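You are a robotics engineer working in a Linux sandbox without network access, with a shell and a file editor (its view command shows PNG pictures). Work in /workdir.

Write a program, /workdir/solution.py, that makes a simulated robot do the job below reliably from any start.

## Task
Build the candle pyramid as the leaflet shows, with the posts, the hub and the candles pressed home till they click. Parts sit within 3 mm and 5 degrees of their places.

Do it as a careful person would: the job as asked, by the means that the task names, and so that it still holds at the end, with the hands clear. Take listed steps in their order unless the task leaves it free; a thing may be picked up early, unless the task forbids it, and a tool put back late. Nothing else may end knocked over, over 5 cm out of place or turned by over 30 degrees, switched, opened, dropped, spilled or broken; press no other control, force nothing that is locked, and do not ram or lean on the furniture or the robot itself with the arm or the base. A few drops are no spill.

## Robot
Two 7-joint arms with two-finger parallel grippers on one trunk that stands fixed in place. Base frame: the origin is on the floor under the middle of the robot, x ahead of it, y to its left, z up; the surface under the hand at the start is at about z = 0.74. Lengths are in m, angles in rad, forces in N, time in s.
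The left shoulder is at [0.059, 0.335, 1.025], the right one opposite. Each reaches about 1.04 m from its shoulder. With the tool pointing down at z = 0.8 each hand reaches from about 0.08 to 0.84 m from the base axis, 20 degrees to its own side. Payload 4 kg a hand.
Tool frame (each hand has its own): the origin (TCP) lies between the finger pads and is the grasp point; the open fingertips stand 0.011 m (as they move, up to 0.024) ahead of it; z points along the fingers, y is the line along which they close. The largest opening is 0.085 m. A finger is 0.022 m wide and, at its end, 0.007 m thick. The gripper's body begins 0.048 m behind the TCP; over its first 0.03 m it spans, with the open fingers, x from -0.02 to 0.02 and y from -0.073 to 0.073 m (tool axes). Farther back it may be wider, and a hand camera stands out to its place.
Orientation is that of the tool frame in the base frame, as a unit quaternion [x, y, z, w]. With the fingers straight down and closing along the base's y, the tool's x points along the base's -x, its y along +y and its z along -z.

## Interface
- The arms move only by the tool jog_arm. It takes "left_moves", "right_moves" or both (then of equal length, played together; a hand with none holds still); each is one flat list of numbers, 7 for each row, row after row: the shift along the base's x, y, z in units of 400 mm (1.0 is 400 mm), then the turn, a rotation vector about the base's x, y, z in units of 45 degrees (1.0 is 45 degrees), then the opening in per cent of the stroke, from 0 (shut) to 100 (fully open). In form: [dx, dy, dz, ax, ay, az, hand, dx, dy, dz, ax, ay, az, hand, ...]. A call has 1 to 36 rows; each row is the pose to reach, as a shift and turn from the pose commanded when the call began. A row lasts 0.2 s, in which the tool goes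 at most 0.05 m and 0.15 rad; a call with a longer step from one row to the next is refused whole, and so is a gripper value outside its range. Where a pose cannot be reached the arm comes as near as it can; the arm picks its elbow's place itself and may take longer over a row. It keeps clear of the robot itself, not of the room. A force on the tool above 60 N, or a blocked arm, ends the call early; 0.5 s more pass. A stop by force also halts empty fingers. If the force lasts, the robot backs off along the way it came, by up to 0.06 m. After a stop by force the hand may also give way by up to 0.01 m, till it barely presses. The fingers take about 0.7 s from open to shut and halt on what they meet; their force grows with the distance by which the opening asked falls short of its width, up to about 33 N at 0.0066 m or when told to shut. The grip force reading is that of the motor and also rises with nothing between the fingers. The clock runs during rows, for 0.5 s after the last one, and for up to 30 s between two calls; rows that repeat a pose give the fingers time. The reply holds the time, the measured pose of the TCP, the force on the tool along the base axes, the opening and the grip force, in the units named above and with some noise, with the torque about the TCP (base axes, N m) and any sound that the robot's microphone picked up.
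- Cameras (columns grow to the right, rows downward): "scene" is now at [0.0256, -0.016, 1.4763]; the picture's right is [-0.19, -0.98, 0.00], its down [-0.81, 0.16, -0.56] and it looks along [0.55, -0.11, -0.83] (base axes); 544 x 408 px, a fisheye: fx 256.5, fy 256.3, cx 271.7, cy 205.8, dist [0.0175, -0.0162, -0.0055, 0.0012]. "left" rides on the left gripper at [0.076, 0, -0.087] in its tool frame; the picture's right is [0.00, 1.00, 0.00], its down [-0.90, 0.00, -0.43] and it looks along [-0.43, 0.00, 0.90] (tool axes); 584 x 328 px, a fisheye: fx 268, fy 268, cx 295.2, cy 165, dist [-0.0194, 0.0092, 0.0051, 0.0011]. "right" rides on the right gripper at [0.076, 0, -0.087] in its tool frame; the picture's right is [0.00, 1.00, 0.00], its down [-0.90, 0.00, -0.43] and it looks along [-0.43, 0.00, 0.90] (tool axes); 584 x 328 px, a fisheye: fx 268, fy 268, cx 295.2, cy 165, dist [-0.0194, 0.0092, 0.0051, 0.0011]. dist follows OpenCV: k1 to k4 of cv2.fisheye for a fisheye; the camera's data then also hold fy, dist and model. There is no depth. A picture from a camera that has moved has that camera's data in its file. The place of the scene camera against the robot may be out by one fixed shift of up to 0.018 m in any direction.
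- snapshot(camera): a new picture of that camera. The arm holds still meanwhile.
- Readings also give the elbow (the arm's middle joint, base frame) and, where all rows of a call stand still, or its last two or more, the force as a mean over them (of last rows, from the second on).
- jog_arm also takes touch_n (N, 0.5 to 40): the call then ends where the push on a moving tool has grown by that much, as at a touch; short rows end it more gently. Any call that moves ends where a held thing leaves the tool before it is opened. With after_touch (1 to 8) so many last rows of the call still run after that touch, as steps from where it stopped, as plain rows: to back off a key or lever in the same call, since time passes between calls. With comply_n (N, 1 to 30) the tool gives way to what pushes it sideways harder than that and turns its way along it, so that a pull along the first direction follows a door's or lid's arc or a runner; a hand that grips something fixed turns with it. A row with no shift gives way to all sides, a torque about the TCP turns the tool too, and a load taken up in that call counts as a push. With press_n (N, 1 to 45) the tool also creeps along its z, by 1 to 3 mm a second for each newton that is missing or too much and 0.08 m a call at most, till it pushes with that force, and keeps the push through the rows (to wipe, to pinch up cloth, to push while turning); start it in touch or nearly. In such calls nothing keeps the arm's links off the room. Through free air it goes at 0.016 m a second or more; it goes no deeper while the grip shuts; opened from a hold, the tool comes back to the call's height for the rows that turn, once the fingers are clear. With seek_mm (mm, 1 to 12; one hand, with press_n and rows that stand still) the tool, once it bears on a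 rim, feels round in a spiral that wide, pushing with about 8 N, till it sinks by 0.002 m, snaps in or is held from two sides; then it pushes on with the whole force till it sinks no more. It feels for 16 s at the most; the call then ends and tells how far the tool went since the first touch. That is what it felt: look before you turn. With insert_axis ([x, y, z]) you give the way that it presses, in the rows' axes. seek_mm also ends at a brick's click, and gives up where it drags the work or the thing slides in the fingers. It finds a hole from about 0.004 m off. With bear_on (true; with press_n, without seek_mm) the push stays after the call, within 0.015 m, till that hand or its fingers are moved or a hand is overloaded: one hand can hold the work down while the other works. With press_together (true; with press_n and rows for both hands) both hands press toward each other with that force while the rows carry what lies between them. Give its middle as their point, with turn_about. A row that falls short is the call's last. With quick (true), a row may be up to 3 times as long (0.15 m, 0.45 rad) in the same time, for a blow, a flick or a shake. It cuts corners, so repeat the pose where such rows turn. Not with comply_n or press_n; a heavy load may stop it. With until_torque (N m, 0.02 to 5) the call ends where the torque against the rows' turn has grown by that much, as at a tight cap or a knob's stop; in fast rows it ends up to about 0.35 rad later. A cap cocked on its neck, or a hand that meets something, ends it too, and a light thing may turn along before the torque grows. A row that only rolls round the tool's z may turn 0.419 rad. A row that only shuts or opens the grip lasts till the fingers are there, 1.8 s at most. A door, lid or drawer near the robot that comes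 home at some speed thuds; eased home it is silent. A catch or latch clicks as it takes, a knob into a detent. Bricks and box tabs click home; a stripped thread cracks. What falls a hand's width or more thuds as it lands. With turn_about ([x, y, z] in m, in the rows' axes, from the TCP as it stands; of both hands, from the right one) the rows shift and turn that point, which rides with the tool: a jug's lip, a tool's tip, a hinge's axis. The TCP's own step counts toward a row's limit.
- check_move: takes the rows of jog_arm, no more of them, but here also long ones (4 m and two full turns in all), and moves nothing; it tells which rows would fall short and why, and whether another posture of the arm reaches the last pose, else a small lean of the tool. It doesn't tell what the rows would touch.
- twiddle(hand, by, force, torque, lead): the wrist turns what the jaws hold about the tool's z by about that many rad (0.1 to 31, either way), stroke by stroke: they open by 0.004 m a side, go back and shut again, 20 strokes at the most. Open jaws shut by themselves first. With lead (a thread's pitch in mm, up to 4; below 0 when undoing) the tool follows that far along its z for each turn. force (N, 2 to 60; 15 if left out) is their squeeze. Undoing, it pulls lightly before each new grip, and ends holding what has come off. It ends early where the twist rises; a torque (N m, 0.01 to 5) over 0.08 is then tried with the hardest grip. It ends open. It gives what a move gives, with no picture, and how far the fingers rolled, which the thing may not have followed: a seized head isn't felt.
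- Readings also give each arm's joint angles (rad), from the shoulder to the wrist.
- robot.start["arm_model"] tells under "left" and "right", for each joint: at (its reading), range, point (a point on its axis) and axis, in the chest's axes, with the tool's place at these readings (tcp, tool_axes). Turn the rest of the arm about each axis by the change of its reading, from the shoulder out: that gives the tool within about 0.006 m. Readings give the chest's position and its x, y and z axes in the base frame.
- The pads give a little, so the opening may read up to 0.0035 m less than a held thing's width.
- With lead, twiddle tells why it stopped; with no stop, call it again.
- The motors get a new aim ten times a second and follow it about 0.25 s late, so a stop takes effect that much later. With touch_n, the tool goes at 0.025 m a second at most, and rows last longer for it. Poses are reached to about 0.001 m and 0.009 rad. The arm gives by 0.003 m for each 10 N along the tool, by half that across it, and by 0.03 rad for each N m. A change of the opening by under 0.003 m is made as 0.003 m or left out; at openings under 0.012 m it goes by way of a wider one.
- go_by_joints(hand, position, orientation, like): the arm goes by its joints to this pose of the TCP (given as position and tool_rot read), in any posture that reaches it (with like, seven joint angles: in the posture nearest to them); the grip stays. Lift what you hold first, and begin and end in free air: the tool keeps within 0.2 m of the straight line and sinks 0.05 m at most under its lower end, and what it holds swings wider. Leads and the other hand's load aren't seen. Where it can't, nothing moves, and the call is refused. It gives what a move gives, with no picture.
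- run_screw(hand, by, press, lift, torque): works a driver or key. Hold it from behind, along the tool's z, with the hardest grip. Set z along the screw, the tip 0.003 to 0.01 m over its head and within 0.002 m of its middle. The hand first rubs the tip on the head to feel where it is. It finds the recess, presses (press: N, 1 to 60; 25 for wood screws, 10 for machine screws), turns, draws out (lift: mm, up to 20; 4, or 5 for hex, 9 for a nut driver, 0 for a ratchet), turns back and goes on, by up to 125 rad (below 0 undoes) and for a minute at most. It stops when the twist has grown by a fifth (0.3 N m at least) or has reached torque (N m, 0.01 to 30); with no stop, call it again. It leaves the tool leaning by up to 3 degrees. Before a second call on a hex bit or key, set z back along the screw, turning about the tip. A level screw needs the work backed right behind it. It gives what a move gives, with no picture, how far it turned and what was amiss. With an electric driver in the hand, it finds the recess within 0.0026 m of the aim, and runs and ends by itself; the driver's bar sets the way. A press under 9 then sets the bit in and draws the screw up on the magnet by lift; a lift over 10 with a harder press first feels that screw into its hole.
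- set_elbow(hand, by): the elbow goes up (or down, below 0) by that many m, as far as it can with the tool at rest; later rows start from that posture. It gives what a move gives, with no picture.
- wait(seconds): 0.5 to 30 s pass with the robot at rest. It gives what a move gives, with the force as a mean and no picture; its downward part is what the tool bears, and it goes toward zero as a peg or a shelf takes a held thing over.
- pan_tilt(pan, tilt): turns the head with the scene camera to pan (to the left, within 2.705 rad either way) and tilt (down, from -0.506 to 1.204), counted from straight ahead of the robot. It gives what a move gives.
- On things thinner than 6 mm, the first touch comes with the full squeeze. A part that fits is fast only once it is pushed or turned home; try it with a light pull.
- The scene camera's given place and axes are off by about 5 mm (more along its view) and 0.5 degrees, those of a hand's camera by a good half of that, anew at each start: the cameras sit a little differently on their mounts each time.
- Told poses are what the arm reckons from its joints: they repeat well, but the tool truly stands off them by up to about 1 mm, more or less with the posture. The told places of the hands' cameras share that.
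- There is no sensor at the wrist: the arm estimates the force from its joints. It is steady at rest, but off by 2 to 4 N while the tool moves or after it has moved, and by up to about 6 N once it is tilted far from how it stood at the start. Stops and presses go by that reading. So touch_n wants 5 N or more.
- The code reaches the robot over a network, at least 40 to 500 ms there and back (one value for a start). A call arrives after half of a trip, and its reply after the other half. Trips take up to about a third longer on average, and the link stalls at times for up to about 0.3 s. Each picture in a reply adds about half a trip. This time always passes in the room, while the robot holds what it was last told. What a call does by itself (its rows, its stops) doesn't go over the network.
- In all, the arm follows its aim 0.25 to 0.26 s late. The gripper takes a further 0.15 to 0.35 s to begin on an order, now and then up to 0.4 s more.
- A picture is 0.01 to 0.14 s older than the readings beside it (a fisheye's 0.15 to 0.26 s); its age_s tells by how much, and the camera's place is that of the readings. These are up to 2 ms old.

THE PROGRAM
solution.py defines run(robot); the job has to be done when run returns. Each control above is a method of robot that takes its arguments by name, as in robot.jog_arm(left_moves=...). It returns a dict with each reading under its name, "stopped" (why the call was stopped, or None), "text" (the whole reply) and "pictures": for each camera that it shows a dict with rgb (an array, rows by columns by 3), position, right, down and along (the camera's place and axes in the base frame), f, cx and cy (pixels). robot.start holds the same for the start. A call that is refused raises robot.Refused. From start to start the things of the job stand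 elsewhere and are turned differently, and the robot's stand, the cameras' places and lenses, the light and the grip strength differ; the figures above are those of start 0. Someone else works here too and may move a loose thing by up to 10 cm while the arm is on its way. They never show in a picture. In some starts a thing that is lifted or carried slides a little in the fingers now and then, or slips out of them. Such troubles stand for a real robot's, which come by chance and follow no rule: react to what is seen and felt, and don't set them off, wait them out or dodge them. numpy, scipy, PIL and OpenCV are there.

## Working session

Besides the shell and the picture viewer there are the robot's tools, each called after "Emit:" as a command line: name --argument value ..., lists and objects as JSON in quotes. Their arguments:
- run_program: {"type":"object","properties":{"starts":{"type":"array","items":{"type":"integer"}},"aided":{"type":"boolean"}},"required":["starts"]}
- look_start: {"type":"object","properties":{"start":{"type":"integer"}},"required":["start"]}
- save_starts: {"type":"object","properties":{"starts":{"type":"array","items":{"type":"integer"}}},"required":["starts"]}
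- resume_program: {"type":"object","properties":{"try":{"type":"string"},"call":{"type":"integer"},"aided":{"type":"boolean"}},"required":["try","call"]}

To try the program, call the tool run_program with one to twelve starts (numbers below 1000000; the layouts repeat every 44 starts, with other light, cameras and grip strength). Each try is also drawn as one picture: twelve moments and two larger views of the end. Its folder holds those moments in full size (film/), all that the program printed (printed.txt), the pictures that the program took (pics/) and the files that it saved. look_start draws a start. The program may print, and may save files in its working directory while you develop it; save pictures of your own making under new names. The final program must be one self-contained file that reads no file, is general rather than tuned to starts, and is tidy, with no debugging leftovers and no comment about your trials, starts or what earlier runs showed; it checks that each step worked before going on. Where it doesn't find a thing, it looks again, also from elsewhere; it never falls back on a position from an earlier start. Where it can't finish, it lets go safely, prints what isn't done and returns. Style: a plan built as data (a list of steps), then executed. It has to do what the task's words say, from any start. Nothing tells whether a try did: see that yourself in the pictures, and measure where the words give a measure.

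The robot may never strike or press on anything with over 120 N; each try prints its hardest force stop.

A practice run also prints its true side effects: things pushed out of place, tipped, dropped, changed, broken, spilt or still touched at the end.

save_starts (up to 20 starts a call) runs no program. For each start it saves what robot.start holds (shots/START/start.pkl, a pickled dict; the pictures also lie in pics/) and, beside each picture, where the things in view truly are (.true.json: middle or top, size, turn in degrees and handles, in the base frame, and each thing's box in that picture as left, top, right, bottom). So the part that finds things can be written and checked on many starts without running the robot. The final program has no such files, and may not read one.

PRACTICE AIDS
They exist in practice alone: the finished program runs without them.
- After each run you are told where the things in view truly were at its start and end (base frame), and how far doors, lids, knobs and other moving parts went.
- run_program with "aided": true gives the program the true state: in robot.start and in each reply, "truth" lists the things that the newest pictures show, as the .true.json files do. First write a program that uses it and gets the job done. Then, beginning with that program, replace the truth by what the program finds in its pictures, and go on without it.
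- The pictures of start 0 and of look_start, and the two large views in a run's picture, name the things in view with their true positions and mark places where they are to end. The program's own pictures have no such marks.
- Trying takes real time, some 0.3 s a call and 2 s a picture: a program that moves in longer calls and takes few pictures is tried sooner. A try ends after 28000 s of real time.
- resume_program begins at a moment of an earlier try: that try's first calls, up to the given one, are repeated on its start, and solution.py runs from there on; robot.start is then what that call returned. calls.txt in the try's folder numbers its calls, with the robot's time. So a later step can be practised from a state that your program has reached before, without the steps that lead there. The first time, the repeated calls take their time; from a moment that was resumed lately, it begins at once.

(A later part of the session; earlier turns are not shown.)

Emit:
run_program --starts '[27,31,33,6,7,8,9,10,12,13,14,16]' --aided true

```text
start 27: the program ran to its end; ended at 2788 s after 1105 calls; force stops 0; side effects: none; picture: runs/028_start27/film.png
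truly, at the start (base frame, m): pyramid base middle [0.734, -0.007, 0.759], turned -103.0 degrees; stage spindle middle [0.784, 0.232, 0.845], turned -78.0 degrees; snowman middle [0.523, -0.112, 0.771], turned -141.0 degrees; fir tree middle [0.53, 0.393, 0.77], turned -28.0 degrees; fir tree middle [0.514, 0.134, 0.77], turned -156.0 degrees; cross beam middle [0.559, 0.012, 0.746], turned -72.0 degrees; wooden vane middle [0.485, -0.239, 0.747], turned -100.0 degrees; wooden vane middle [0.63, -0.423, 0.747], turned -77.0 degrees; wooden vane middle [0.606, -0.265, 0.747], turned -106.0 degrees; wooden vane middle [0.717, -0.175, 0.764], turned 5.0 degrees; wooden vane middle [0.722, -0.234, 0.764], turned 5.0 degrees; wooden vane middle [0.784, -0.355, 0.747], turned 82.0 degrees; turned post middle [0.751, 0.384, 0.827], turned -78.0 degrees; turned post middle [0.763, 0.33, 0.827], turned -78.0 degrees; vane hub middle [0.637, 0.179, 0.758], turned -85.0 degrees; red candle middle [0.639, 0.406, 0.781], turned -81.0 degrees
truly, at the end (base frame, m): pyramid base middle [0.734, -0.007, 0.759], turned -103.0 degrees; stage spindle middle [0.736, -0.006, 0.849], turned 84.0 degrees; snowman middle [0.722, 0.022, 0.805], turned -131.0 degrees; fir tree middle [0.716, -0.032, 0.804], turned 163.0 degrees; cross beam middle [0.735, -0.007, 0.905], turned -103.0 degrees; wooden vane middle [0.668, 0.001, 0.957], turned 175.0 degrees; wooden vane middle [0.806, -0.012, 0.956], turned -5.0 degrees; wooden vane middle [0.708, 0.057, 0.957], turned 115.0 degrees; wooden vane middle [0.766, -0.069, 0.956], turned -65.0 degrees; wooden vane middle [0.697, -0.062, 0.957], turned -125.0 degrees; wooden vane middle [0.777, 0.051, 0.956], turned 55.0 degrees; turned post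 middle [0.75, 0.059, 0.834], turned -86.0 degrees; turned post middle [0.719, -0.074, 0.834], turned -119.0 degrees; vane hub middle [0.737, -0.006, 0.956], turned 115.0 degrees; red candle middle [0.662, -0.038, 0.803], turned 32.0 degrees; red candle middle [0.684, 0.052, 0.803], turned 35.0 degrees

start 31: the program ran to its end; ended at 2032 s after 754 calls; force stops 0; side effects: none; picture: runs/028_start31/film.png
truly, at the start (base frame, m): pyramid base middle [0.54, -0.094, 0.759], turned -90.0 degrees; stage spindle middle [0.603, 0.092, 0.845], turned -83.0 degrees; snowman middle [0.722, 0.082, 0.771], turned -115.0 degrees; fir tree middle [0.425, 0.064, 0.77], turned -168.0 degrees; fir tree middle [0.586, 0.32, 0.77], turned -88.0 degrees; cross beam middle [0.367, -0.09, 0.746], turned -91.0 degrees; wooden vane middle [0.362, -0.245, 0.747], turned 175.0 degrees; wooden vane middle [0.423, -0.345, 0.764], turned 0.0 degrees; wooden vane middle [0.427, -0.535, 0.747], turned -144.0 degrees; wooden vane middle [0.569, -0.285, 0.764], turned -5.0 degrees; wooden vane middle [0.609, -0.495, 0.747], turned -101.0 degrees; wooden vane middle [0.634, -0.377, 0.747], turned 40.0 degrees; turned post middle [0.583, 0.246, 0.827], turned -83.0 degrees; turned post middle [0.59, 0.192, 0.827], turned -83.0 degrees; vane hub middle [0.35, 0.242, 0.758], turned -36.0 degrees; red candle middle [0.478, 0.333, 0.781], turned -90.0 degrees
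truly, at the end (base frame, m): pyramid base middle [0.54, -0.094, 0.759], turned -89.0 degrees; stage spindle middle [0.541, -0.094, 0.849], turned 32.0 degrees; snowman middle [0.555, -0.066, 0.805], turned 51.0 degrees; fir tree middle [0.51, -0.095, 0.804], turned -2.0 degrees; fir tree middle [0.557, -0.12, 0.804], turned 139.0 degrees; cross beam middle [0.541, -0.094, 0.905], turned -89.0 degrees; wooden vane middle [0.533, -0.162, 0.957], turned -98.0 degrees; wooden vane middle [0.607, -0.067, 0.956], turned 22.0 degrees; wooden vane middle [0.597, -0.135, 0.957], turned -38.0 degrees; wooden vane middle [0.552, -0.024, 0.956], turned 82.0 degrees; wooden vane middle [0.478, -0.119, 0.957], turned -158.0 degrees; wooden vane middle [0.488, -0.051, 0.957], turned 142.0 degrees; turned post middle [0.54, -0.026, 0.834], turned -52.0 degrees; turned post middle [0.541, -0.162, 0.834], turned -22.0 degrees; vane hub middle [0.542, -0.093, 0.956], turned 22.0 degrees; red candle middle [0.477, -0.049, 0.803], turned 9.0 degrees

start 33: the program ran to its end; ended at 2185 s after 825 calls; force stops 0; side effects: none; picture: runs/028_start33/film.png
truly, at the start (base frame, m): pyramid base middle [0.586, -0.001, 0.759], turned -98.0 degrees; stage spindle middle [0.607, 0.206, 0.845], turned -111.0 degrees; snowman middle [0.331, 0.104, 0.771], turned -29.0 degrees; fir tree middle [0.391, 0.281, 0.77], turned -176.0 degrees; fir tree middle [0.353, 0.167, 0.77], turned 78.0 degrees; cross beam middle [0.381, 0.031, 0.746], turned -90.0 degrees; wooden vane middle [0.373, -0.141, 0.753], turned -123.0 degrees; wooden vane middle [0.384, -0.273, 0.753], turned -82.0 degrees; wooden vane middle [0.437, -0.396, 0.747], turned -43.0 degrees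; wooden vane middle [0.63, -0.155, 0.747], turned 169.0 degrees; wooden vane middle [0.655, -0.219, 0.747], turned -5.0 degrees; wooden vane middle [0.632, -0.366, 0.747], turned 87.0 degrees; turned post middle [0.664, 0.351, 0.827], turned -111.0 degrees; turned post middle [0.644, 0.299, 0.827], turned -111.0 degrees; vane hub middle [0.436, 0.181, 0.758], turned -68.0 degrees; red candle middle [0.482, 0.449, 0.781], turned -91.0 degrees
truly, at the end (base frame, m): pyramid base middle [0.586, -0.001, 0.759], turned -98.0 degrees; stage spindle middle [0.586, -0.001, 0.849], turned -142.0 degrees; snowman middle [0.617, 0.003, 0.805], turned 70.0 degrees; fir tree middle [0.568, 0.023, 0.804], turned -19.0 degrees; fir tree middle [0.574, -0.03, 0.804], turned -66.0 degrees; cross beam middle [0.586, -0.002, 0.905], turned 82.0 degrees; wooden vane middle [0.518, 0.007, 0.957], turned 173.0 degrees; wooden vane middle [0.629, 0.054, 0.956], turned 53.0 degrees; wooden vane middle [0.545, -0.056, 0.957], turned -127.0 degrees; wooden vane middle [0.655, -0.01, 0.956], turned -7.0 degrees; wooden vane middle [0.56, 0.063, 0.956], turned 113.0 degrees; wooden vane middle [0.613, -0.065, 0.956], turned -67.0 degrees; turned post middle [0.577, -0.069, 0.834], turned -173.0 degrees; turned post middle [0.596, 0.066, 0.834], turned 136.0 degrees; vane hub middle [0.587, -0.001, 0.956], turned 53.0 degrees; red candle middle [0.642, -0.056, 0.803], turned -136.0 degrees
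Mishap: the fingers missed the vane

start 6: the program ran to its end; ended at 1884 s after 799 calls; force stops 0; side effects: none; picture: runs/028_start6/film.png
truly, at the start (base frame, m): pyramid base middle [0.598, 0.063, 0.759], turned -84.0 degrees; stage spindle middle [0.687, 0.354, 0.841], turned 70.0 degrees; snowman middle [0.344, 0.221, 0.771], turned -12.0 degrees; fir tree middle [0.387, 0.393, 0.77], turned -121.0 degrees; fir tree middle [0.364, 0.163, 0.77], turned -155.0 degrees; cross beam middle [0.412, 0.113, 0.746], turned -91.0 degrees; wooden vane middle [0.33, 0.052, 0.747], turned -81.0 degrees; wooden vane middle [0.422, -0.155, 0.764], turned 3.0 degrees; wooden vane middle [0.399, -0.325, 0.747], turned 17.0 degrees; wooden vane middle [0.63, -0.126, 0.747], turned -34.0 degrees; wooden vane middle [0.584, -0.373, 0.747], turned 42.0 degrees; wooden vane middle [0.655, -0.254, 0.747], turned -171.0 degrees; turned post middle [0.571, 0.454, 0.827], turned -91.0 degrees; turned post middle [0.57, 0.399, 0.827], turned -91.0 degrees; vane hub middle [0.387, 0.297, 0.758], turned -10.0 degrees; red candle middle [0.49, 0.451, 0.781], turned -90.0 degrees
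truly, at the end (base frame, m): pyramid base middle [0.598, 0.063, 0.759], turned -84.0 degrees; stage spindle middle [0.598, 0.064, 0.849], turned -52.0 degrees; snowman middle [0.594, 0.094, 0.805], turned 70.0 degrees; fir tree middle [0.574, 0.044, 0.804], turned -23.0 degrees; fir tree middle [0.626, 0.051, 0.804], turned -28.0 degrees; cross beam middle [0.598, 0.063, 0.905], turned 96.0 degrees; wooden vane middle [0.533, 0.091, 0.956], turned 157.0 degrees; wooden vane middle [0.661, 0.038, 0.957], turned -23.0 degrees; wooden vane middle [0.606, -0.004, 0.957], turned -83.0 degrees; wooden vane middle [0.542, 0.023, 0.957], turned -143.0 degrees; wooden vane middle [0.588, 0.133, 0.956], turned 97.0 degrees; wooden vane middle [0.653, 0.106, 0.957], turned 37.0 degrees; turned post middle [0.605, -0.005, 0.834], turned -145.0 degrees; turned post middle [0.591, 0.13, 0.834], turned 154.0 degrees; vane hub middle [0.597, 0.064, 0.956], turned -83.0 degrees; red candle middle [0.531, 0.102, 0.803], turned 29.0 degrees

start 7: the program ran to its end; ended at 1860 s after 745 calls; force stops 0; side effects: none; picture: runs/028_start7/film.png
truly, at the start (base frame, m): pyramid base middle [0.517, -0.131, 0.759], turned -92.0 degrees; stage spindle middle [0.603, 0.076, 0.841], turned 170.0 degrees; snowman middle [0.357, -0.191, 0.771], turned -105.0 degrees; fir tree middle [0.379, 0.282, 0.77], turned 116.0 degrees; fir tree middle [0.514, 0.373, 0.77], turned -162.0 degrees; cross beam middle [0.302, -0.07, 0.746], turned -87.0 degrees; wooden vane middle [0.344, -0.256, 0.747], turned 156.0 degrees; wooden vane middle [0.388, -0.403, 0.764], turned -7.0 degrees; wooden vane middle [0.61, -0.483, 0.747], turned 21.0 degrees; wooden vane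 middle [0.59, -0.303, 0.747], turned -75.0 degrees; wooden vane middle [0.534, -0.399, 0.764], turned 3.0 degrees; wooden vane middle [0.406, -0.573, 0.747], turned -171.0 degrees; turned post middle [0.544, 0.223, 0.827], turned -87.0 degrees; turned post middle [0.546, 0.168, 0.827], turned -87.0 degrees; vane hub middle [0.34, 0.134, 0.758], turned 49.0 degrees; red candle middle [0.444, 0.267, 0.781], turned -82.0 degrees
truly, at the end (base frame, m): pyramid base middle [0.517, -0.131, 0.759], turned -92.0 degrees; stage spindle middle [0.517, -0.131, 0.849], turned 114.0 degrees; snowman middle [0.513, -0.161, 0.805], turned 174.0 degrees; fir tree middle [0.492, -0.113, 0.804], turned 64.0 degrees; fir tree middle [0.545, -0.119, 0.804], turned -95.0 degrees; cross beam middle [0.518, -0.13, 0.905], turned -92.0 degrees; wooden vane middle [0.491, -0.196, 0.956], turned -112.0 degrees; wooden vane middle [0.474, -0.077, 0.957], turned 128.0 degrees; wooden vane middle [0.543, -0.067, 0.957], turned 68.0 degrees; wooden vane middle [0.56, -0.186, 0.956], turned -52.0 degrees; wooden vane middle [0.586, -0.121, 0.957], turned 8.0 degrees; wooden vane middle [0.449, -0.141, 0.956], turned -172.0 degrees; turned post middle [0.519, -0.063, 0.834], turned -59.0 degrees; turned post middle [0.515, -0.199, 0.834], turned -43.0 degrees; vane hub middle [0.517, -0.131, 0.956], turned 8.0 degrees; red candle middle [0.456, -0.083, 0.803], turned 16.0 degrees

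start 8: the program ran to its end; ended at 2648 s after 922 calls; force stops 0; side effects: none; picture: runs/028_start8/film.png
truly, at the start (base frame, m): pyramid base middle [0.616, -0.092, 0.759], turned -85.0 degrees; stage spindle middle [0.673, 0.097, 0.845], turned -90.0 degrees; snowman middle [0.402, -0.132, 0.771], turned -157.0 degrees; fir tree middle [0.598, 0.33, 0.77], turned -48.0 degrees; fir tree middle [0.455, 0.271, 0.77], turned 165.0 degrees; cross beam middle [0.476, -0.129, 0.746], turned -88.0 degrees; wooden vane middle [0.484, -0.265, 0.764], turned -6.0 degrees; wooden vane middle [0.443, -0.508, 0.747], turned -61.0 degrees; wooden vane middle [0.471, -0.384, 0.764], turned -6.0 degrees; wooden vane middle [0.632, -0.28, 0.764], turned 9.0 degrees; wooden vane middle [0.641, -0.339, 0.764], turned 9.0 degrees; wooden vane middle [0.651, -0.426, 0.747], turned -99.0 degrees; turned post middle [0.673, 0.252, 0.827], turned -90.0 degrees; turned post middle [0.673, 0.197, 0.827], turned -90.0 degrees; vane hub middle [0.425, 0.099, 0.758], turned -163.0 degrees; red candle middle [0.521, 0.29, 0.781], turned -87.0 degrees
truly, at the end (base frame, m): pyramid base middle [0.618, -0.092, 0.759], turned -85.0 degrees; stage spindle middle [0.618, -0.093, 0.849], turned 85.0 degrees; snowman middle [0.649, -0.096, 0.806], turned -163.0 degrees; fir tree middle [0.605, -0.065, 0.804], turned 7.0 degrees; fir tree middle [0.6, -0.119, 0.804], turned 172.0 degrees; cross beam middle [0.617, -0.092, 0.905], turned 95.0 degrees; wooden vane middle [0.606, -0.024, 0.956], turned 99.0 degrees; wooden vane middle [0.552, -0.068, 0.956], turned 159.0 degrees; wooden vane middle [0.671, -0.049, 0.957], turned 39.0 degrees; wooden vane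 middle [0.682, -0.117, 0.957], turned -21.0 degrees; wooden vane middle [0.563, -0.136, 0.956], turned -141.0 degrees; wooden vane middle [0.628, -0.161, 0.956], turned -81.0 degrees; turned post middle [0.612, -0.025, 0.834], turned -99.0 degrees; turned post middle [0.623, -0.16, 0.834], turned -7.0 degrees; vane hub middle [0.617, -0.093, 0.956], turned -81.0 degrees; red candle middle [0.551, -0.052, 0.803], turned 31.0 degrees
Mishap: the right hand did not get there (stopped in row 5 (right hand): the held thing left the tool; the commanded pose is now the measured one)

start 9: the program ran to its end; ended at 2627 s after 959 calls; force stops 0; side effects: none; picture: runs/028_start9/film.png
truly, at the start (base frame, m): pyramid base middle [0.652, 0.023, 0.759], turned -97.0 degrees; stage spindle middle [0.68, 0.219, 0.845], turned -97.0 degrees; snowman middle [0.513, 0.192, 0.771], turned 134.0 degrees; fir tree middle [0.531, 0.257, 0.77], turned 100.0 degrees; fir tree middle [0.823, 0.431, 0.77], turned 178.0 degrees; cross beam middle [0.453, -0.013, 0.746], turned 85.0 degrees; wooden vane middle [0.539, -0.161, 0.747], turned -79.0 degrees; wooden vane middle [0.681, -0.416, 0.747], turned 30.0 degrees; wooden vane middle [0.504, -0.263, 0.764], turned -2.0 degrees; wooden vane middle [0.736, -0.138, 0.747], turned -28.0 degrees; wooden vane middle [0.554, -0.433, 0.747], turned -33.0 degrees; wooden vane middle [0.75, -0.318, 0.747], turned -38.0 degrees; turned post middle [0.699, 0.372, 0.827], turned -97.0 degrees; turned post middle [0.692, 0.318, 0.827], turned -97.0 degrees; vane hub middle [0.5, 0.351, 0.758], turned 35.0 degrees; red candle middle [0.59, 0.401, 0.781], turned -90.0 degrees
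truly, at the end (base frame, m): pyramid base middle [0.654, 0.021, 0.759], turned -96.0 degrees; stage spindle middle [0.654, 0.021, 0.849], turned 104.0 degrees; snowman middle [0.632, 0.044, 0.805], turned -33.0 degrees; fir tree middle [0.645, -0.009, 0.804], turned 126.0 degrees; fir tree middle [0.685, 0.029, 0.804], turned 72.0 degrees; cross beam middle [0.653, 0.021, 0.905], turned 84.0 degrees; wooden vane middle [0.671, -0.046, 0.956], turned -75.0 degrees; wooden vane middle [0.72, 0.003, 0.957], turned -15.0 degrees; wooden vane middle [0.635, 0.087, 0.957], turned 105.0 degrees; wooden vane middle [0.586, 0.038, 0.956], turned 165.0 degrees; wooden vane middle [0.702, 0.07, 0.957], turned 45.0 degrees; wooden vane middle [0.604, -0.029, 0.956], turned -135.0 degrees; turned post middle [0.647, -0.046, 0.834], turned -148.0 degrees; turned post middle [0.661, 0.089, 0.834], turned 122.0 degrees; vane hub middle [0.653, 0.021, 0.956], turned -15.0 degrees; red candle middle [0.587, -0.018, 0.803], turned 30.0 degrees
Mishap: the right hand did not get there (stopped in row 4 (right hand): the held thing left the tool; the commanded pose is now the measured one)

start 10: the program ran to its end; ended at 1818 s after 710 calls; force stops 0; side effects: none; picture: runs/028_start10/film.png
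truly, at the start (base frame, m): pyramid base middle [0.56, -0.04, 0.759], turned -90.0 degrees; stage spindle middle [0.679, 0.265, 0.841], turned 74.0 degrees; snowman middle [0.693, -0.083, 0.771], turned -58.0 degrees; fir tree middle [0.39, 0.162, 0.77], turned 60.0 degrees; fir tree middle [0.371, 0.256, 0.77], turned 136.0 degrees; cross beam middle [0.365, -0.039, 0.746], turned -89.0 degrees; wooden vane middle [0.435, -0.445, 0.747], turned 76.0 degrees; wooden vane middle [0.395, -0.168, 0.747], turned 15.0 degrees; wooden vane middle [0.536, -0.492, 0.747], turned -102.0 degrees; wooden vane middle [0.637, -0.194, 0.747], turned -167.0 degrees; wooden vane middle [0.644, -0.281, 0.747], turned -2.0 degrees; wooden vane middle [0.676, -0.412, 0.747], turned 149.0 degrees; turned post middle [0.62, 0.358, 0.827], turned -100.0 degrees; turned post middle [0.61, 0.304, 0.827], turned -100.0 degrees; vane hub middle [0.471, 0.128, 0.758], turned -87.0 degrees; red candle middle [0.452, 0.364, 0.781], turned -80.0 degrees
truly, at the end (base frame, m): pyramid base middle [0.56, -0.04, 0.759], turned -90.0 degrees; stage spindle middle [0.56, -0.041, 0.849], turned 19.0 degrees; snowman middle [0.57, -0.07, 0.805], turned -40.0 degrees; fir tree middle [0.53, -0.035, 0.804], turned -103.0 degrees; fir tree middle [0.58, -0.017, 0.804], turned -101.0 degrees; cross beam middle [0.559, -0.04, 0.905], turned -90.0 degrees; wooden vane middle [0.603, 0.014, 0.957], turned 53.0 degrees; wooden vane middle [0.518, -0.096, 0.956], turned -127.0 degrees; wooden vane middle [0.629, -0.05, 0.956], turned -7.0 degrees; wooden vane middle [0.534, 0.023, 0.957], turned 112.0 degrees; wooden vane middle [0.586, -0.105, 0.956], turned -67.0 degrees; wooden vane middle [0.491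, -0.032, 0.956], turned 172.0 degrees; turned post middle [0.56, -0.108, 0.834], turned 64.0 degrees; turned post middle [0.56, 0.028, 0.834], turned 154.0 degrees; vane hub middle [0.56, -0.041, 0.956], turned -127.0 degrees; red candle middle [0.497, 0.006, 0.803], turned 49.0 degrees

start 12: the program ran to its end; ended at 2153 s after 810 calls; force stops 0; side effects: none; picture: runs/028_start12/film.png
truly, at the start (base frame, m): pyramid base middle [0.64, 0.015, 0.759], turned -1.0 degrees; stage spindle middle [0.63, 0.252, 0.845], turned -94.0 degrees; snowman middle [0.405, -0.031, 0.771], turned 159.0 degrees; fir tree middle [0.504, -0.044, 0.77], turned 20.0 degrees; fir tree middle [0.51, 0.098, 0.77], turned -98.0 degrees; cross beam middle [0.423, 0.087, 0.746], turned -96.0 degrees; wooden vane middle [0.462, -0.159, 0.764], turned -5.0 degrees; wooden vane middle [0.456, -0.218, 0.764], turned -5.0 degrees; wooden vane middle [0.428, -0.4, 0.747], turned 92.0 degrees; wooden vane middle [0.682, -0.194, 0.747], turned -7.0 degrees; wooden vane middle [0.704, -0.329, 0.747], turned -43.0 degrees; wooden vane middle [0.654, -0.441, 0.747], turned -14.0 degrees; turned post middle [0.64, 0.407, 0.827], turned -94.0 degrees; turned post middle [0.637, 0.352, 0.827], turned -94.0 degrees; vane hub middle [0.405, 0.376, 0.758], turned -56.0 degrees; red candle middle [0.514, 0.39, 0.781], turned -83.0 degrees
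truly, at the end (base frame, m): pyramid base middle [0.641, 0.015, 0.759], turned -1.0 degrees; stage spindle middle [0.641, 0.016, 0.849], turned -3.0 degrees; snowman middle [0.615, 0.032, 0.805], turned -82.0 degrees; fir tree middle [0.639, -0.015, 0.804], turned 61.0 degrees; fir tree middle [0.668, 0.029, 0.804], turned 80.0 degrees; cross beam middle [0.641, 0.015, 0.905], turned 179.0 degrees; wooden vane middle [0.625, 0.084, 0.956], turned 104.0 degrees; wooden vane middle [0.691, 0.065, 0.956], turned 44.0 degrees; wooden vane middle [0.708, -0.002, 0.956], turned -16.0 degrees; wooden vane middle [0.575, 0.036, 0.956], turned 164.0 degrees; wooden vane middle [0.659, -0.05, 0.957], turned -76.0 degrees; wooden vane middle [0.592, -0.031, 0.957], turned -136.0 degrees; turned post middle [0.573, 0.016, 0.834], turned 163.0 degrees; turned post middle [0.709, 0.014, 0.834], turned 104.0 degrees; vane hub middle [0.642, 0.017, 0.956], turned -16.0 degrees; red candle middle [0.596, 0.078, 0.803], turned -93.0 degrees

start 13: the program ran to its end; ended at 2407 s after 887 calls; force stops 0; side effects: none; picture: runs/028_start13/film.png
truly, at the start (base frame, m): pyramid base middle [0.487, 0.02, 0.759], turned -86.0 degrees; stage spindle middle [0.673, 0.335, 0.841], turned 3.0 degrees; snowman middle [0.293, 0.253, 0.771], turned -131.0 degrees; fir tree middle [0.314, 0.351, 0.77], turned -117.0 degrees; fir tree middle [0.332, 0.197, 0.77], turned -124.0 degrees; cross beam middle [0.324, 0.062, 0.746], turned 95.0 degrees; wooden vane middle [0.365, -0.13, 0.764], turned 0.0 degrees; wooden vane middle [0.365, -0.19, 0.764], turned 0.0 degrees; wooden vane middle [0.366, -0.367, 0.747], turned 99.0 degrees; wooden vane middle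 [0.597, -0.153, 0.747], turned 5.0 degrees; wooden vane middle [0.479, -0.351, 0.747], turned -147.0 degrees; wooden vane middle [0.591, -0.284, 0.747], turned -68.0 degrees; turned post middle [0.549, 0.439, 0.827], turned -96.0 degrees; turned post middle [0.543, 0.384, 0.827], turned -96.0 degrees; vane hub middle [0.415, 0.192, 0.758], turned -73.0 degrees; red candle middle [0.381, 0.445, 0.781], turned -72.0 degrees
truly, at the end (base frame, m): pyramid base middle [0.487, 0.02, 0.759], turned -86.0 degrees; stage spindle middle [0.487, 0.02, 0.849], turned 47.0 degrees; snowman middle [0.494, 0.05, 0.805], turned -11.0 degrees; fir tree middle [0.458, 0.011, 0.804], turned 112.0 degrees; fir tree middle [0.509, -0.001, 0.804], turned -62.0 degrees; cross beam middle [0.486, 0.02, 0.905], turned 94.0 degrees; wooden vane middle [0.518, 0.083, 0.956], turned 63.0 degrees; wooden vane middle [0.456, -0.041, 0.957], turned -117.0 degrees; wooden vane middle [0.418, 0.017, 0.956], turned -177.0 degrees; wooden vane middle [0.556, 0.025, 0.956], turned 3.0 degrees; wooden vane middle [0.525, -0.037, 0.957], turned -57.0 degrees; wooden vane middle [0.448, 0.079, 0.956], turned 123.0 degrees; turned post middle [0.482, 0.087, 0.834], turned -156.0 degrees; turned post middle [0.492, -0.048, 0.834], turned -153.0 degrees; vane hub middle [0.487, 0.021, 0.956], turned 3.0 degrees; red candle middle [0.547, 0.07, 0.803], turned -121.0 degrees
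Mishap: the post was not where it had been
Mishap: the left hand did not get there (out of reach)
Mishap: the left hand did not get there (out of reach)
Mishap: the left hand did not get there (out of reach)

start 14: the program ran to its end; ended at 2338 s after 865 calls; force stops 0; side effects: none; picture: runs/028_start14/film.png
truly, at the start (base frame, m): pyramid base middle [0.673, -0.099, 0.759], turned 2.0 degrees; stage spindle middle [0.77, 0.103, 0.845], turned -84.0 degrees; snowman middle [0.527, 0.364, 0.771], turned 35.0 degrees; fir tree middle [0.484, -0.201, 0.77], turned 24.0 degrees; fir tree middle [0.578, 0.095, 0.77], turned 170.0 degrees; cross beam middle [0.52, -0.036, 0.746], turned -76.0 degrees; wooden vane middle [0.562, -0.275, 0.764], turned -2.0 degrees; wooden vane middle [0.56, -0.335, 0.764], turned -2.0 degrees; wooden vane middle [0.61, -0.445, 0.747], turned 77.0 degrees; wooden vane middle [0.806, -0.326, 0.747], turned 106.0 degrees; wooden vane middle [0.672, -0.491, 0.747], turned -100.0 degrees; wooden vane middle [0.836, -0.45, 0.747], turned 80.0 degrees; turned post middle [0.755, 0.258, 0.827], turned -84.0 degrees; turned post middle [0.76, 0.203, 0.827], turned -84.0 degrees; vane hub middle [0.575, 0.227, 0.758], turned 152.0 degrees; red candle middle [0.667, 0.31, 0.781], turned -87.0 degrees
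truly, at the end (base frame, m): pyramid base middle [0.674, -0.099, 0.759], turned 2.0 degrees; stage spindle middle [0.674, -0.099, 0.849], turned 82.0 degrees; snowman middle [0.663, -0.071, 0.805], turned 119.0 degrees; fir tree middle [0.655, -0.123, 0.804], turned -162.0 degrees; fir tree middle [0.704, -0.104, 0.804], turned 44.0 degrees; cross beam middle [0.673, -0.1, 0.905], turned 2.0 degrees; wooden vane middle [0.609, -0.074, 0.956], turned 159.0 degrees; wooden vane middle [0.684, -0.167, 0.957], turned -81.0 degrees; wooden vane middle [0.62, -0.143, 0.957], turned -141.0 degrees; wooden vane middle [0.738, -0.124, 0.957], turned -21.0 degrees; wooden vane middle [0.663, -0.03, 0.956], turned 99.0 degrees; wooden vane middle [0.728, -0.055, 0.957], turned 39.0 degrees; turned post middle [0.606, -0.101, 0.834], turned -23.0 degrees; turned post middle [0.742, -0.097, 0.834], turned -38.0 degrees; vane hub middle [0.674, -0.099, 0.956], turned 159.0 degrees; red candle middle [0.626, -0.038, 0.803], turned -80.0 degrees
Mishap: the fingers missed the vane

start 16: the program ran to its end; ended at 1072 s after 352 calls; force stops 0; side effects: none; picture: runs/028_start16/film.png
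truly, at the start (base frame, m): pyramid base middle [0.51, 0.01, 0.759], turned -90.0 degrees; stage spindle middle [0.579, 0.254, 0.845], turned -81.0 degrees; snowman middle [0.663, -0.047, 0.771], turned -18.0 degrees; fir tree middle [0.454, 0.19, 0.77], turned 77.0 degrees; fir tree middle [0.309, 0.343, 0.77], turned -21.0 degrees; cross beam middle [0.331, 0.015, 0.746], turned 63.0 degrees; wooden vane middle [0.4, -0.181, 0.747], turned -100.0 degrees; wooden vane middle [0.277, -0.259, 0.751], turned 80.0 degrees; wooden vane middle [0.502, -0.431, 0.747], turned -21.0 degrees; wooden vane middle [0.613, -0.158, 0.747], turned -39.0 degrees; wooden vane middle [0.514, -0.237, 0.764], turned 3.0 degrees; wooden vane middle [0.517, -0.297, 0.764], turned 3.0 degrees; turned post middle [0.556, 0.407, 0.827], turned -81.0 degrees; turned post middle [0.564, 0.353, 0.827], turned -81.0 degrees; vane hub middle [0.346, 0.436, 0.758], turned -62.0 degrees; red candle middle [0.447, 0.414, 0.781], turned -88.0 degrees
truly, at the end (base frame, m): pyramid base middle [0.51, 0.01, 0.759], turned -90.0 degrees; stage spindle middle [0.513, 0.006, 0.849], turned -105.0 degrees; snowman middle [0.519, -0.022, 0.804], turned 11.0 degrees; fir tree middle [0.482, 0.016, 0.805], turned 62.0 degrees; fir tree middle [0.534, 0.029, 0.804], turned 100.0 degrees; cross beam middle [0.331, 0.015, 0.746], turned 63.0 degrees; wooden vane middle [0.4, -0.181, 0.747], turned -100.0 degrees; wooden vane middle [0.277, -0.259, 0.751], turned 80.0 degrees; wooden vane middle [0.502, -0.431, 0.747], turned -21.0 degrees; wooden vane middle [0.613, -0.158, 0.747], turned -39.0 degrees; wooden vane middle [0.514, -0.237, 0.764], turned 3.0 degrees; wooden vane middle [0.517, -0.297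, 0.764], turned 3.0 degrees; turned post middle [0.51, 0.078, 0.834], turned -143.0 degrees; turned post middle [0.564, 0.353, 0.827], turned -81.0 degrees; vane hub middle [0.346, 0.436, 0.758], turned -62.0 degrees; red candle middle [0.447, 0.414, 0.781], turned -88.0 degrees
Mishap: the left hand cannot get a view of the post
Mishap: the left hand cannot get a view of the post
Mishap: the left hand cannot get a view of the post
Mishap: the left hand cannot get a view of the post
Mishap: the left hand cannot get a view of the post
Mishap: the left hand cannot get a view of the post
Mishap: the left hand cannot get a view of the post
Mishap: the left hand cannot get a view of the post
Mishap: the left hand cannot get a view of the post
Mishap: the left hand cannot get a view of the post
Stopped: the left hand cannot get a view of the post
Not in place: post, beam, candle, candle, candle, candle, hub, vane, vane, vane, vane, vane, vane
```

```bash
cd /workdir; ls; ls runs | tail -20; cat /tmp/snug.txt | tail -60; ps aux | grep python | head
```

```text
dev
mont.py
pics
runs
shots
solution.py
start0
v
027_start2
027_start26
027_start27
027_start29
027_start30
027_start31
027_start32
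027_start33
028_start10
028_start12
028_start13
028_start14
028_start16
028_start27
028_start31
028_start33
028_start6
028_start7
028_start8
028_start9
Mishap: no hand gets at the vane
Mishap: no hand gets at the vane
Mishap: no hand gets at the vane
Mishap: no hand gets at the vane
24 vane 16 FAIL no hand gets at the vane - drag35 - drag35 - drag35 - drag6 - [no hand gets at] - [no hand gets at] - [no hand gets at] [ 0.59 -0.21] 219s
25 vane 17 ok - D10 - D10 - D6 9l [ 0.58 -0.13] 19s
27 vane 19 ok - drag35 - D5 - T3 8l [ 0.56 -0.16] 31s
28 vane 20 ok - drag23 - D10 - D10 4r 4r [ 0.43 -0.36] 32s
29 vane 21 ok - D6 - D6 5l [ 0.47 -0.07] 26s
30 vane 22 ok - drag35 - D6 3r 3r [ 0.43 -0.32] 17s
Mishap: no hand gets at the vane
Mishap: no hand gets at the vane
Mishap: no hand gets at the vane
Mishap: no hand gets at the vane
Mishap: no hand gets at the vane
Mishap: no hand gets at the vane
Mishap: no hand gets at the vane
Mishap: no hand gets at the vane
Mishap: no hand gets at the vane
Mishap: no hand gets at the vane
31 vane 23 FAIL no hand gets at the vane - drag35 - drag35 - [no hand gets at] - [no hand gets at] - [no hand gets at] - [no hand gets at] - [no hand gets at] [ 0.49 -0.2 ] 99s
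2 vane 24 ok - D8 7r T2 3l [ 0.69 -0.16] 57s
20 vane 25 ok - D15 8l T4 4l [ 0.58 -0.35] 17s
23 vane 27 ok - D8 - D6 3r [ 0.53 -0.1 ] 13s
24 vane 28 ok 3r [ 0.38 -0.23] 1s
26 vane 30 ok - D9 - D8 4r 4r [ 0.38 -0.45] 23s
28 vane 32 ok - drag35 13r T1 10r [ 0.57 -0.31] 33s
29 vane 33 ok - D16 - D16 - D12 4r 4r [ 0.48 -0.23] 32s
30 vane 34 ok - D11 - D6 - D6 2r 2r [ 0.5  -0.49] 20s
31 vane 35 ok - D13 - T1 4r 4r [ 0.58 -0.44] 57s
20 vane 37 ok - T2 - T5 6r [ 0.61 -0.35] 35s
Mishap: no hand gets at the vane
Mishap: no hand gets at the vane
Mishap: no hand gets at the vane
Mishap: no hand gets at the vane
Mishap: no hand gets at the vane
Mishap: no hand gets at the vane
Mishap: no hand gets at the vane
Mishap: no hand gets at the vane
Mishap: no hand gets at the vane
Mishap: no hand gets at the vane
22 vane 38 FAIL no hand gets at the vane - drag35 - drag35 - [no hand gets at] - [no hand gets at] - [no hand gets at] - [no hand gets at] - [no hand gets at] [ 0.48 -0.04] 158s
23 vane 39 ok 7r T1 3r [ 0.71 -0.1 ] 21s
24 vane 40 ok - D6 3r 3r [ 0.58 -0.25] 5s
25 vane 41 ok - D13 - D6 10l T3 - T2 5l [ 0.74 -0.4 ] 23s
27 vane 43 ok - D6 7r 7r [ 0.64 -0.32] 27s
28 vane 44 ok - D8 - D5 - D5 4r 4r [ 0.61 -0.25] 16s
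Mishap: no hand gets at the vane
Mishap: no hand gets at the vane
Mishap: no hand gets at the vane
Mishap: no hand gets at the vane
Mishap: no hand gets at the vane
Mishap: no hand gets at the vane
Mishap: no hand gets at the vane
Mishap: no hand gets at the vane
Mishap: no hand gets at the vane
Mishap: no hand gets at the vane
29 vane 45 FAIL no hand gets at the vane - drag35 - [no hand gets at] - [no hand gets at] - [no hand gets at] - [no hand gets at] - [no hand gets at] - [no hand gets at] [ 0.61 -0.08] 146s
30 vane 46 ok 2r [ 0.51 -0.5 ] 1s
31 vane 47 ok - D10 - D10 - D6 4l [ 0.59 -0.38] 23s
agent     5509  0.0  0.0   4320  2628 ?        S    12:09   0:00 grep python
```

```bash
cd /workdir/dev; cat sum.sh; ./sum.sh ../runs/028_start16 | head -100
```

```text
#!/bin/bash
# summary of the notable events of runs
for d in "$@"; do echo "== $d"; cat $d/printed.txt | head -12
grep -E "NARROW|DRAG|GIVEN|TROUBLE|SECOND|UNSEATED|SITS|TURN|DETOUR|RIDERS|locate|FINAL|left the tool|force stop" $d/notes.txt | cut -c1-250
echo touches: $(grep TOUCH $d/notes.txt | sed -E 's/.*TOUCH ([a-z]{2})[a-z]* \([^)]*\) \[ *[^ ]+ +[^ ]+ +([^] ]+) *\].*/\1\2/')
echo presses: $(grep "press " $d/notes.txt | grep -v mv | awk '$5>0{print $3}')
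echo weak: $(grep -E "CHECK" $d/notes.txt | sed -E 's/.*CHECK ([a-z]+).*sup /\1 /' | awk '$2+$3<0.85 && $4>=30 {print $1":"$2+$3"/"$4}')
done
== ../runs/028_start16
Mishap: the left hand cannot get a view of the post
Mishap: the left hand cannot get a view of the post
Mishap: the left hand cannot get a view of the post
Mishap: the left hand cannot get a view of the post
Mishap: the left hand cannot get a view of the post
Mishap: the left hand cannot get a view of the post
Mishap: the left hand cannot get a view of the post
Mishap: the left hand cannot get a view of the post
Mishap: the left hand cannot get a view of the post
Mishap: the left hand cannot get a view of the post
Stopped: the left hand cannot get a view of the post
Not in place: post, beam, candle, candle, candle, candle, hub, vane, vane, vane, vane, vane, vane
[99|199|21] locate rack 3 [(1.03, 0), (0.99, 0), (0.82, 0)]
[637|1064|122] TROUBLE the left hand cannot get a view of the post
[674|1098|127] TROUBLE the left hand cannot get a view of the post
[722|1147|133] TROUBLE the left hand cannot get a view of the post
[771|1193|138] TROUBLE the left hand cannot get a view of the post
[820|1238|142] TROUBLE the left hand cannot get a view of the post
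[869|1281|148] TROUBLE the left hand cannot get a view of the post
[920|1328|154] TROUBLE the left hand cannot get a view of the post
[970|1384|160] TROUBLE the left hand cannot get a view of the post
[1022|1437|167] TROUBLE the left hand cannot get a view of the post
[1072|1482|173] TROUBLE the left hand cannot get a view of the post
touches: sp0.9 tr-1. tr-0.6 sn-2.5 po2.1
presses: 22
weak:
```

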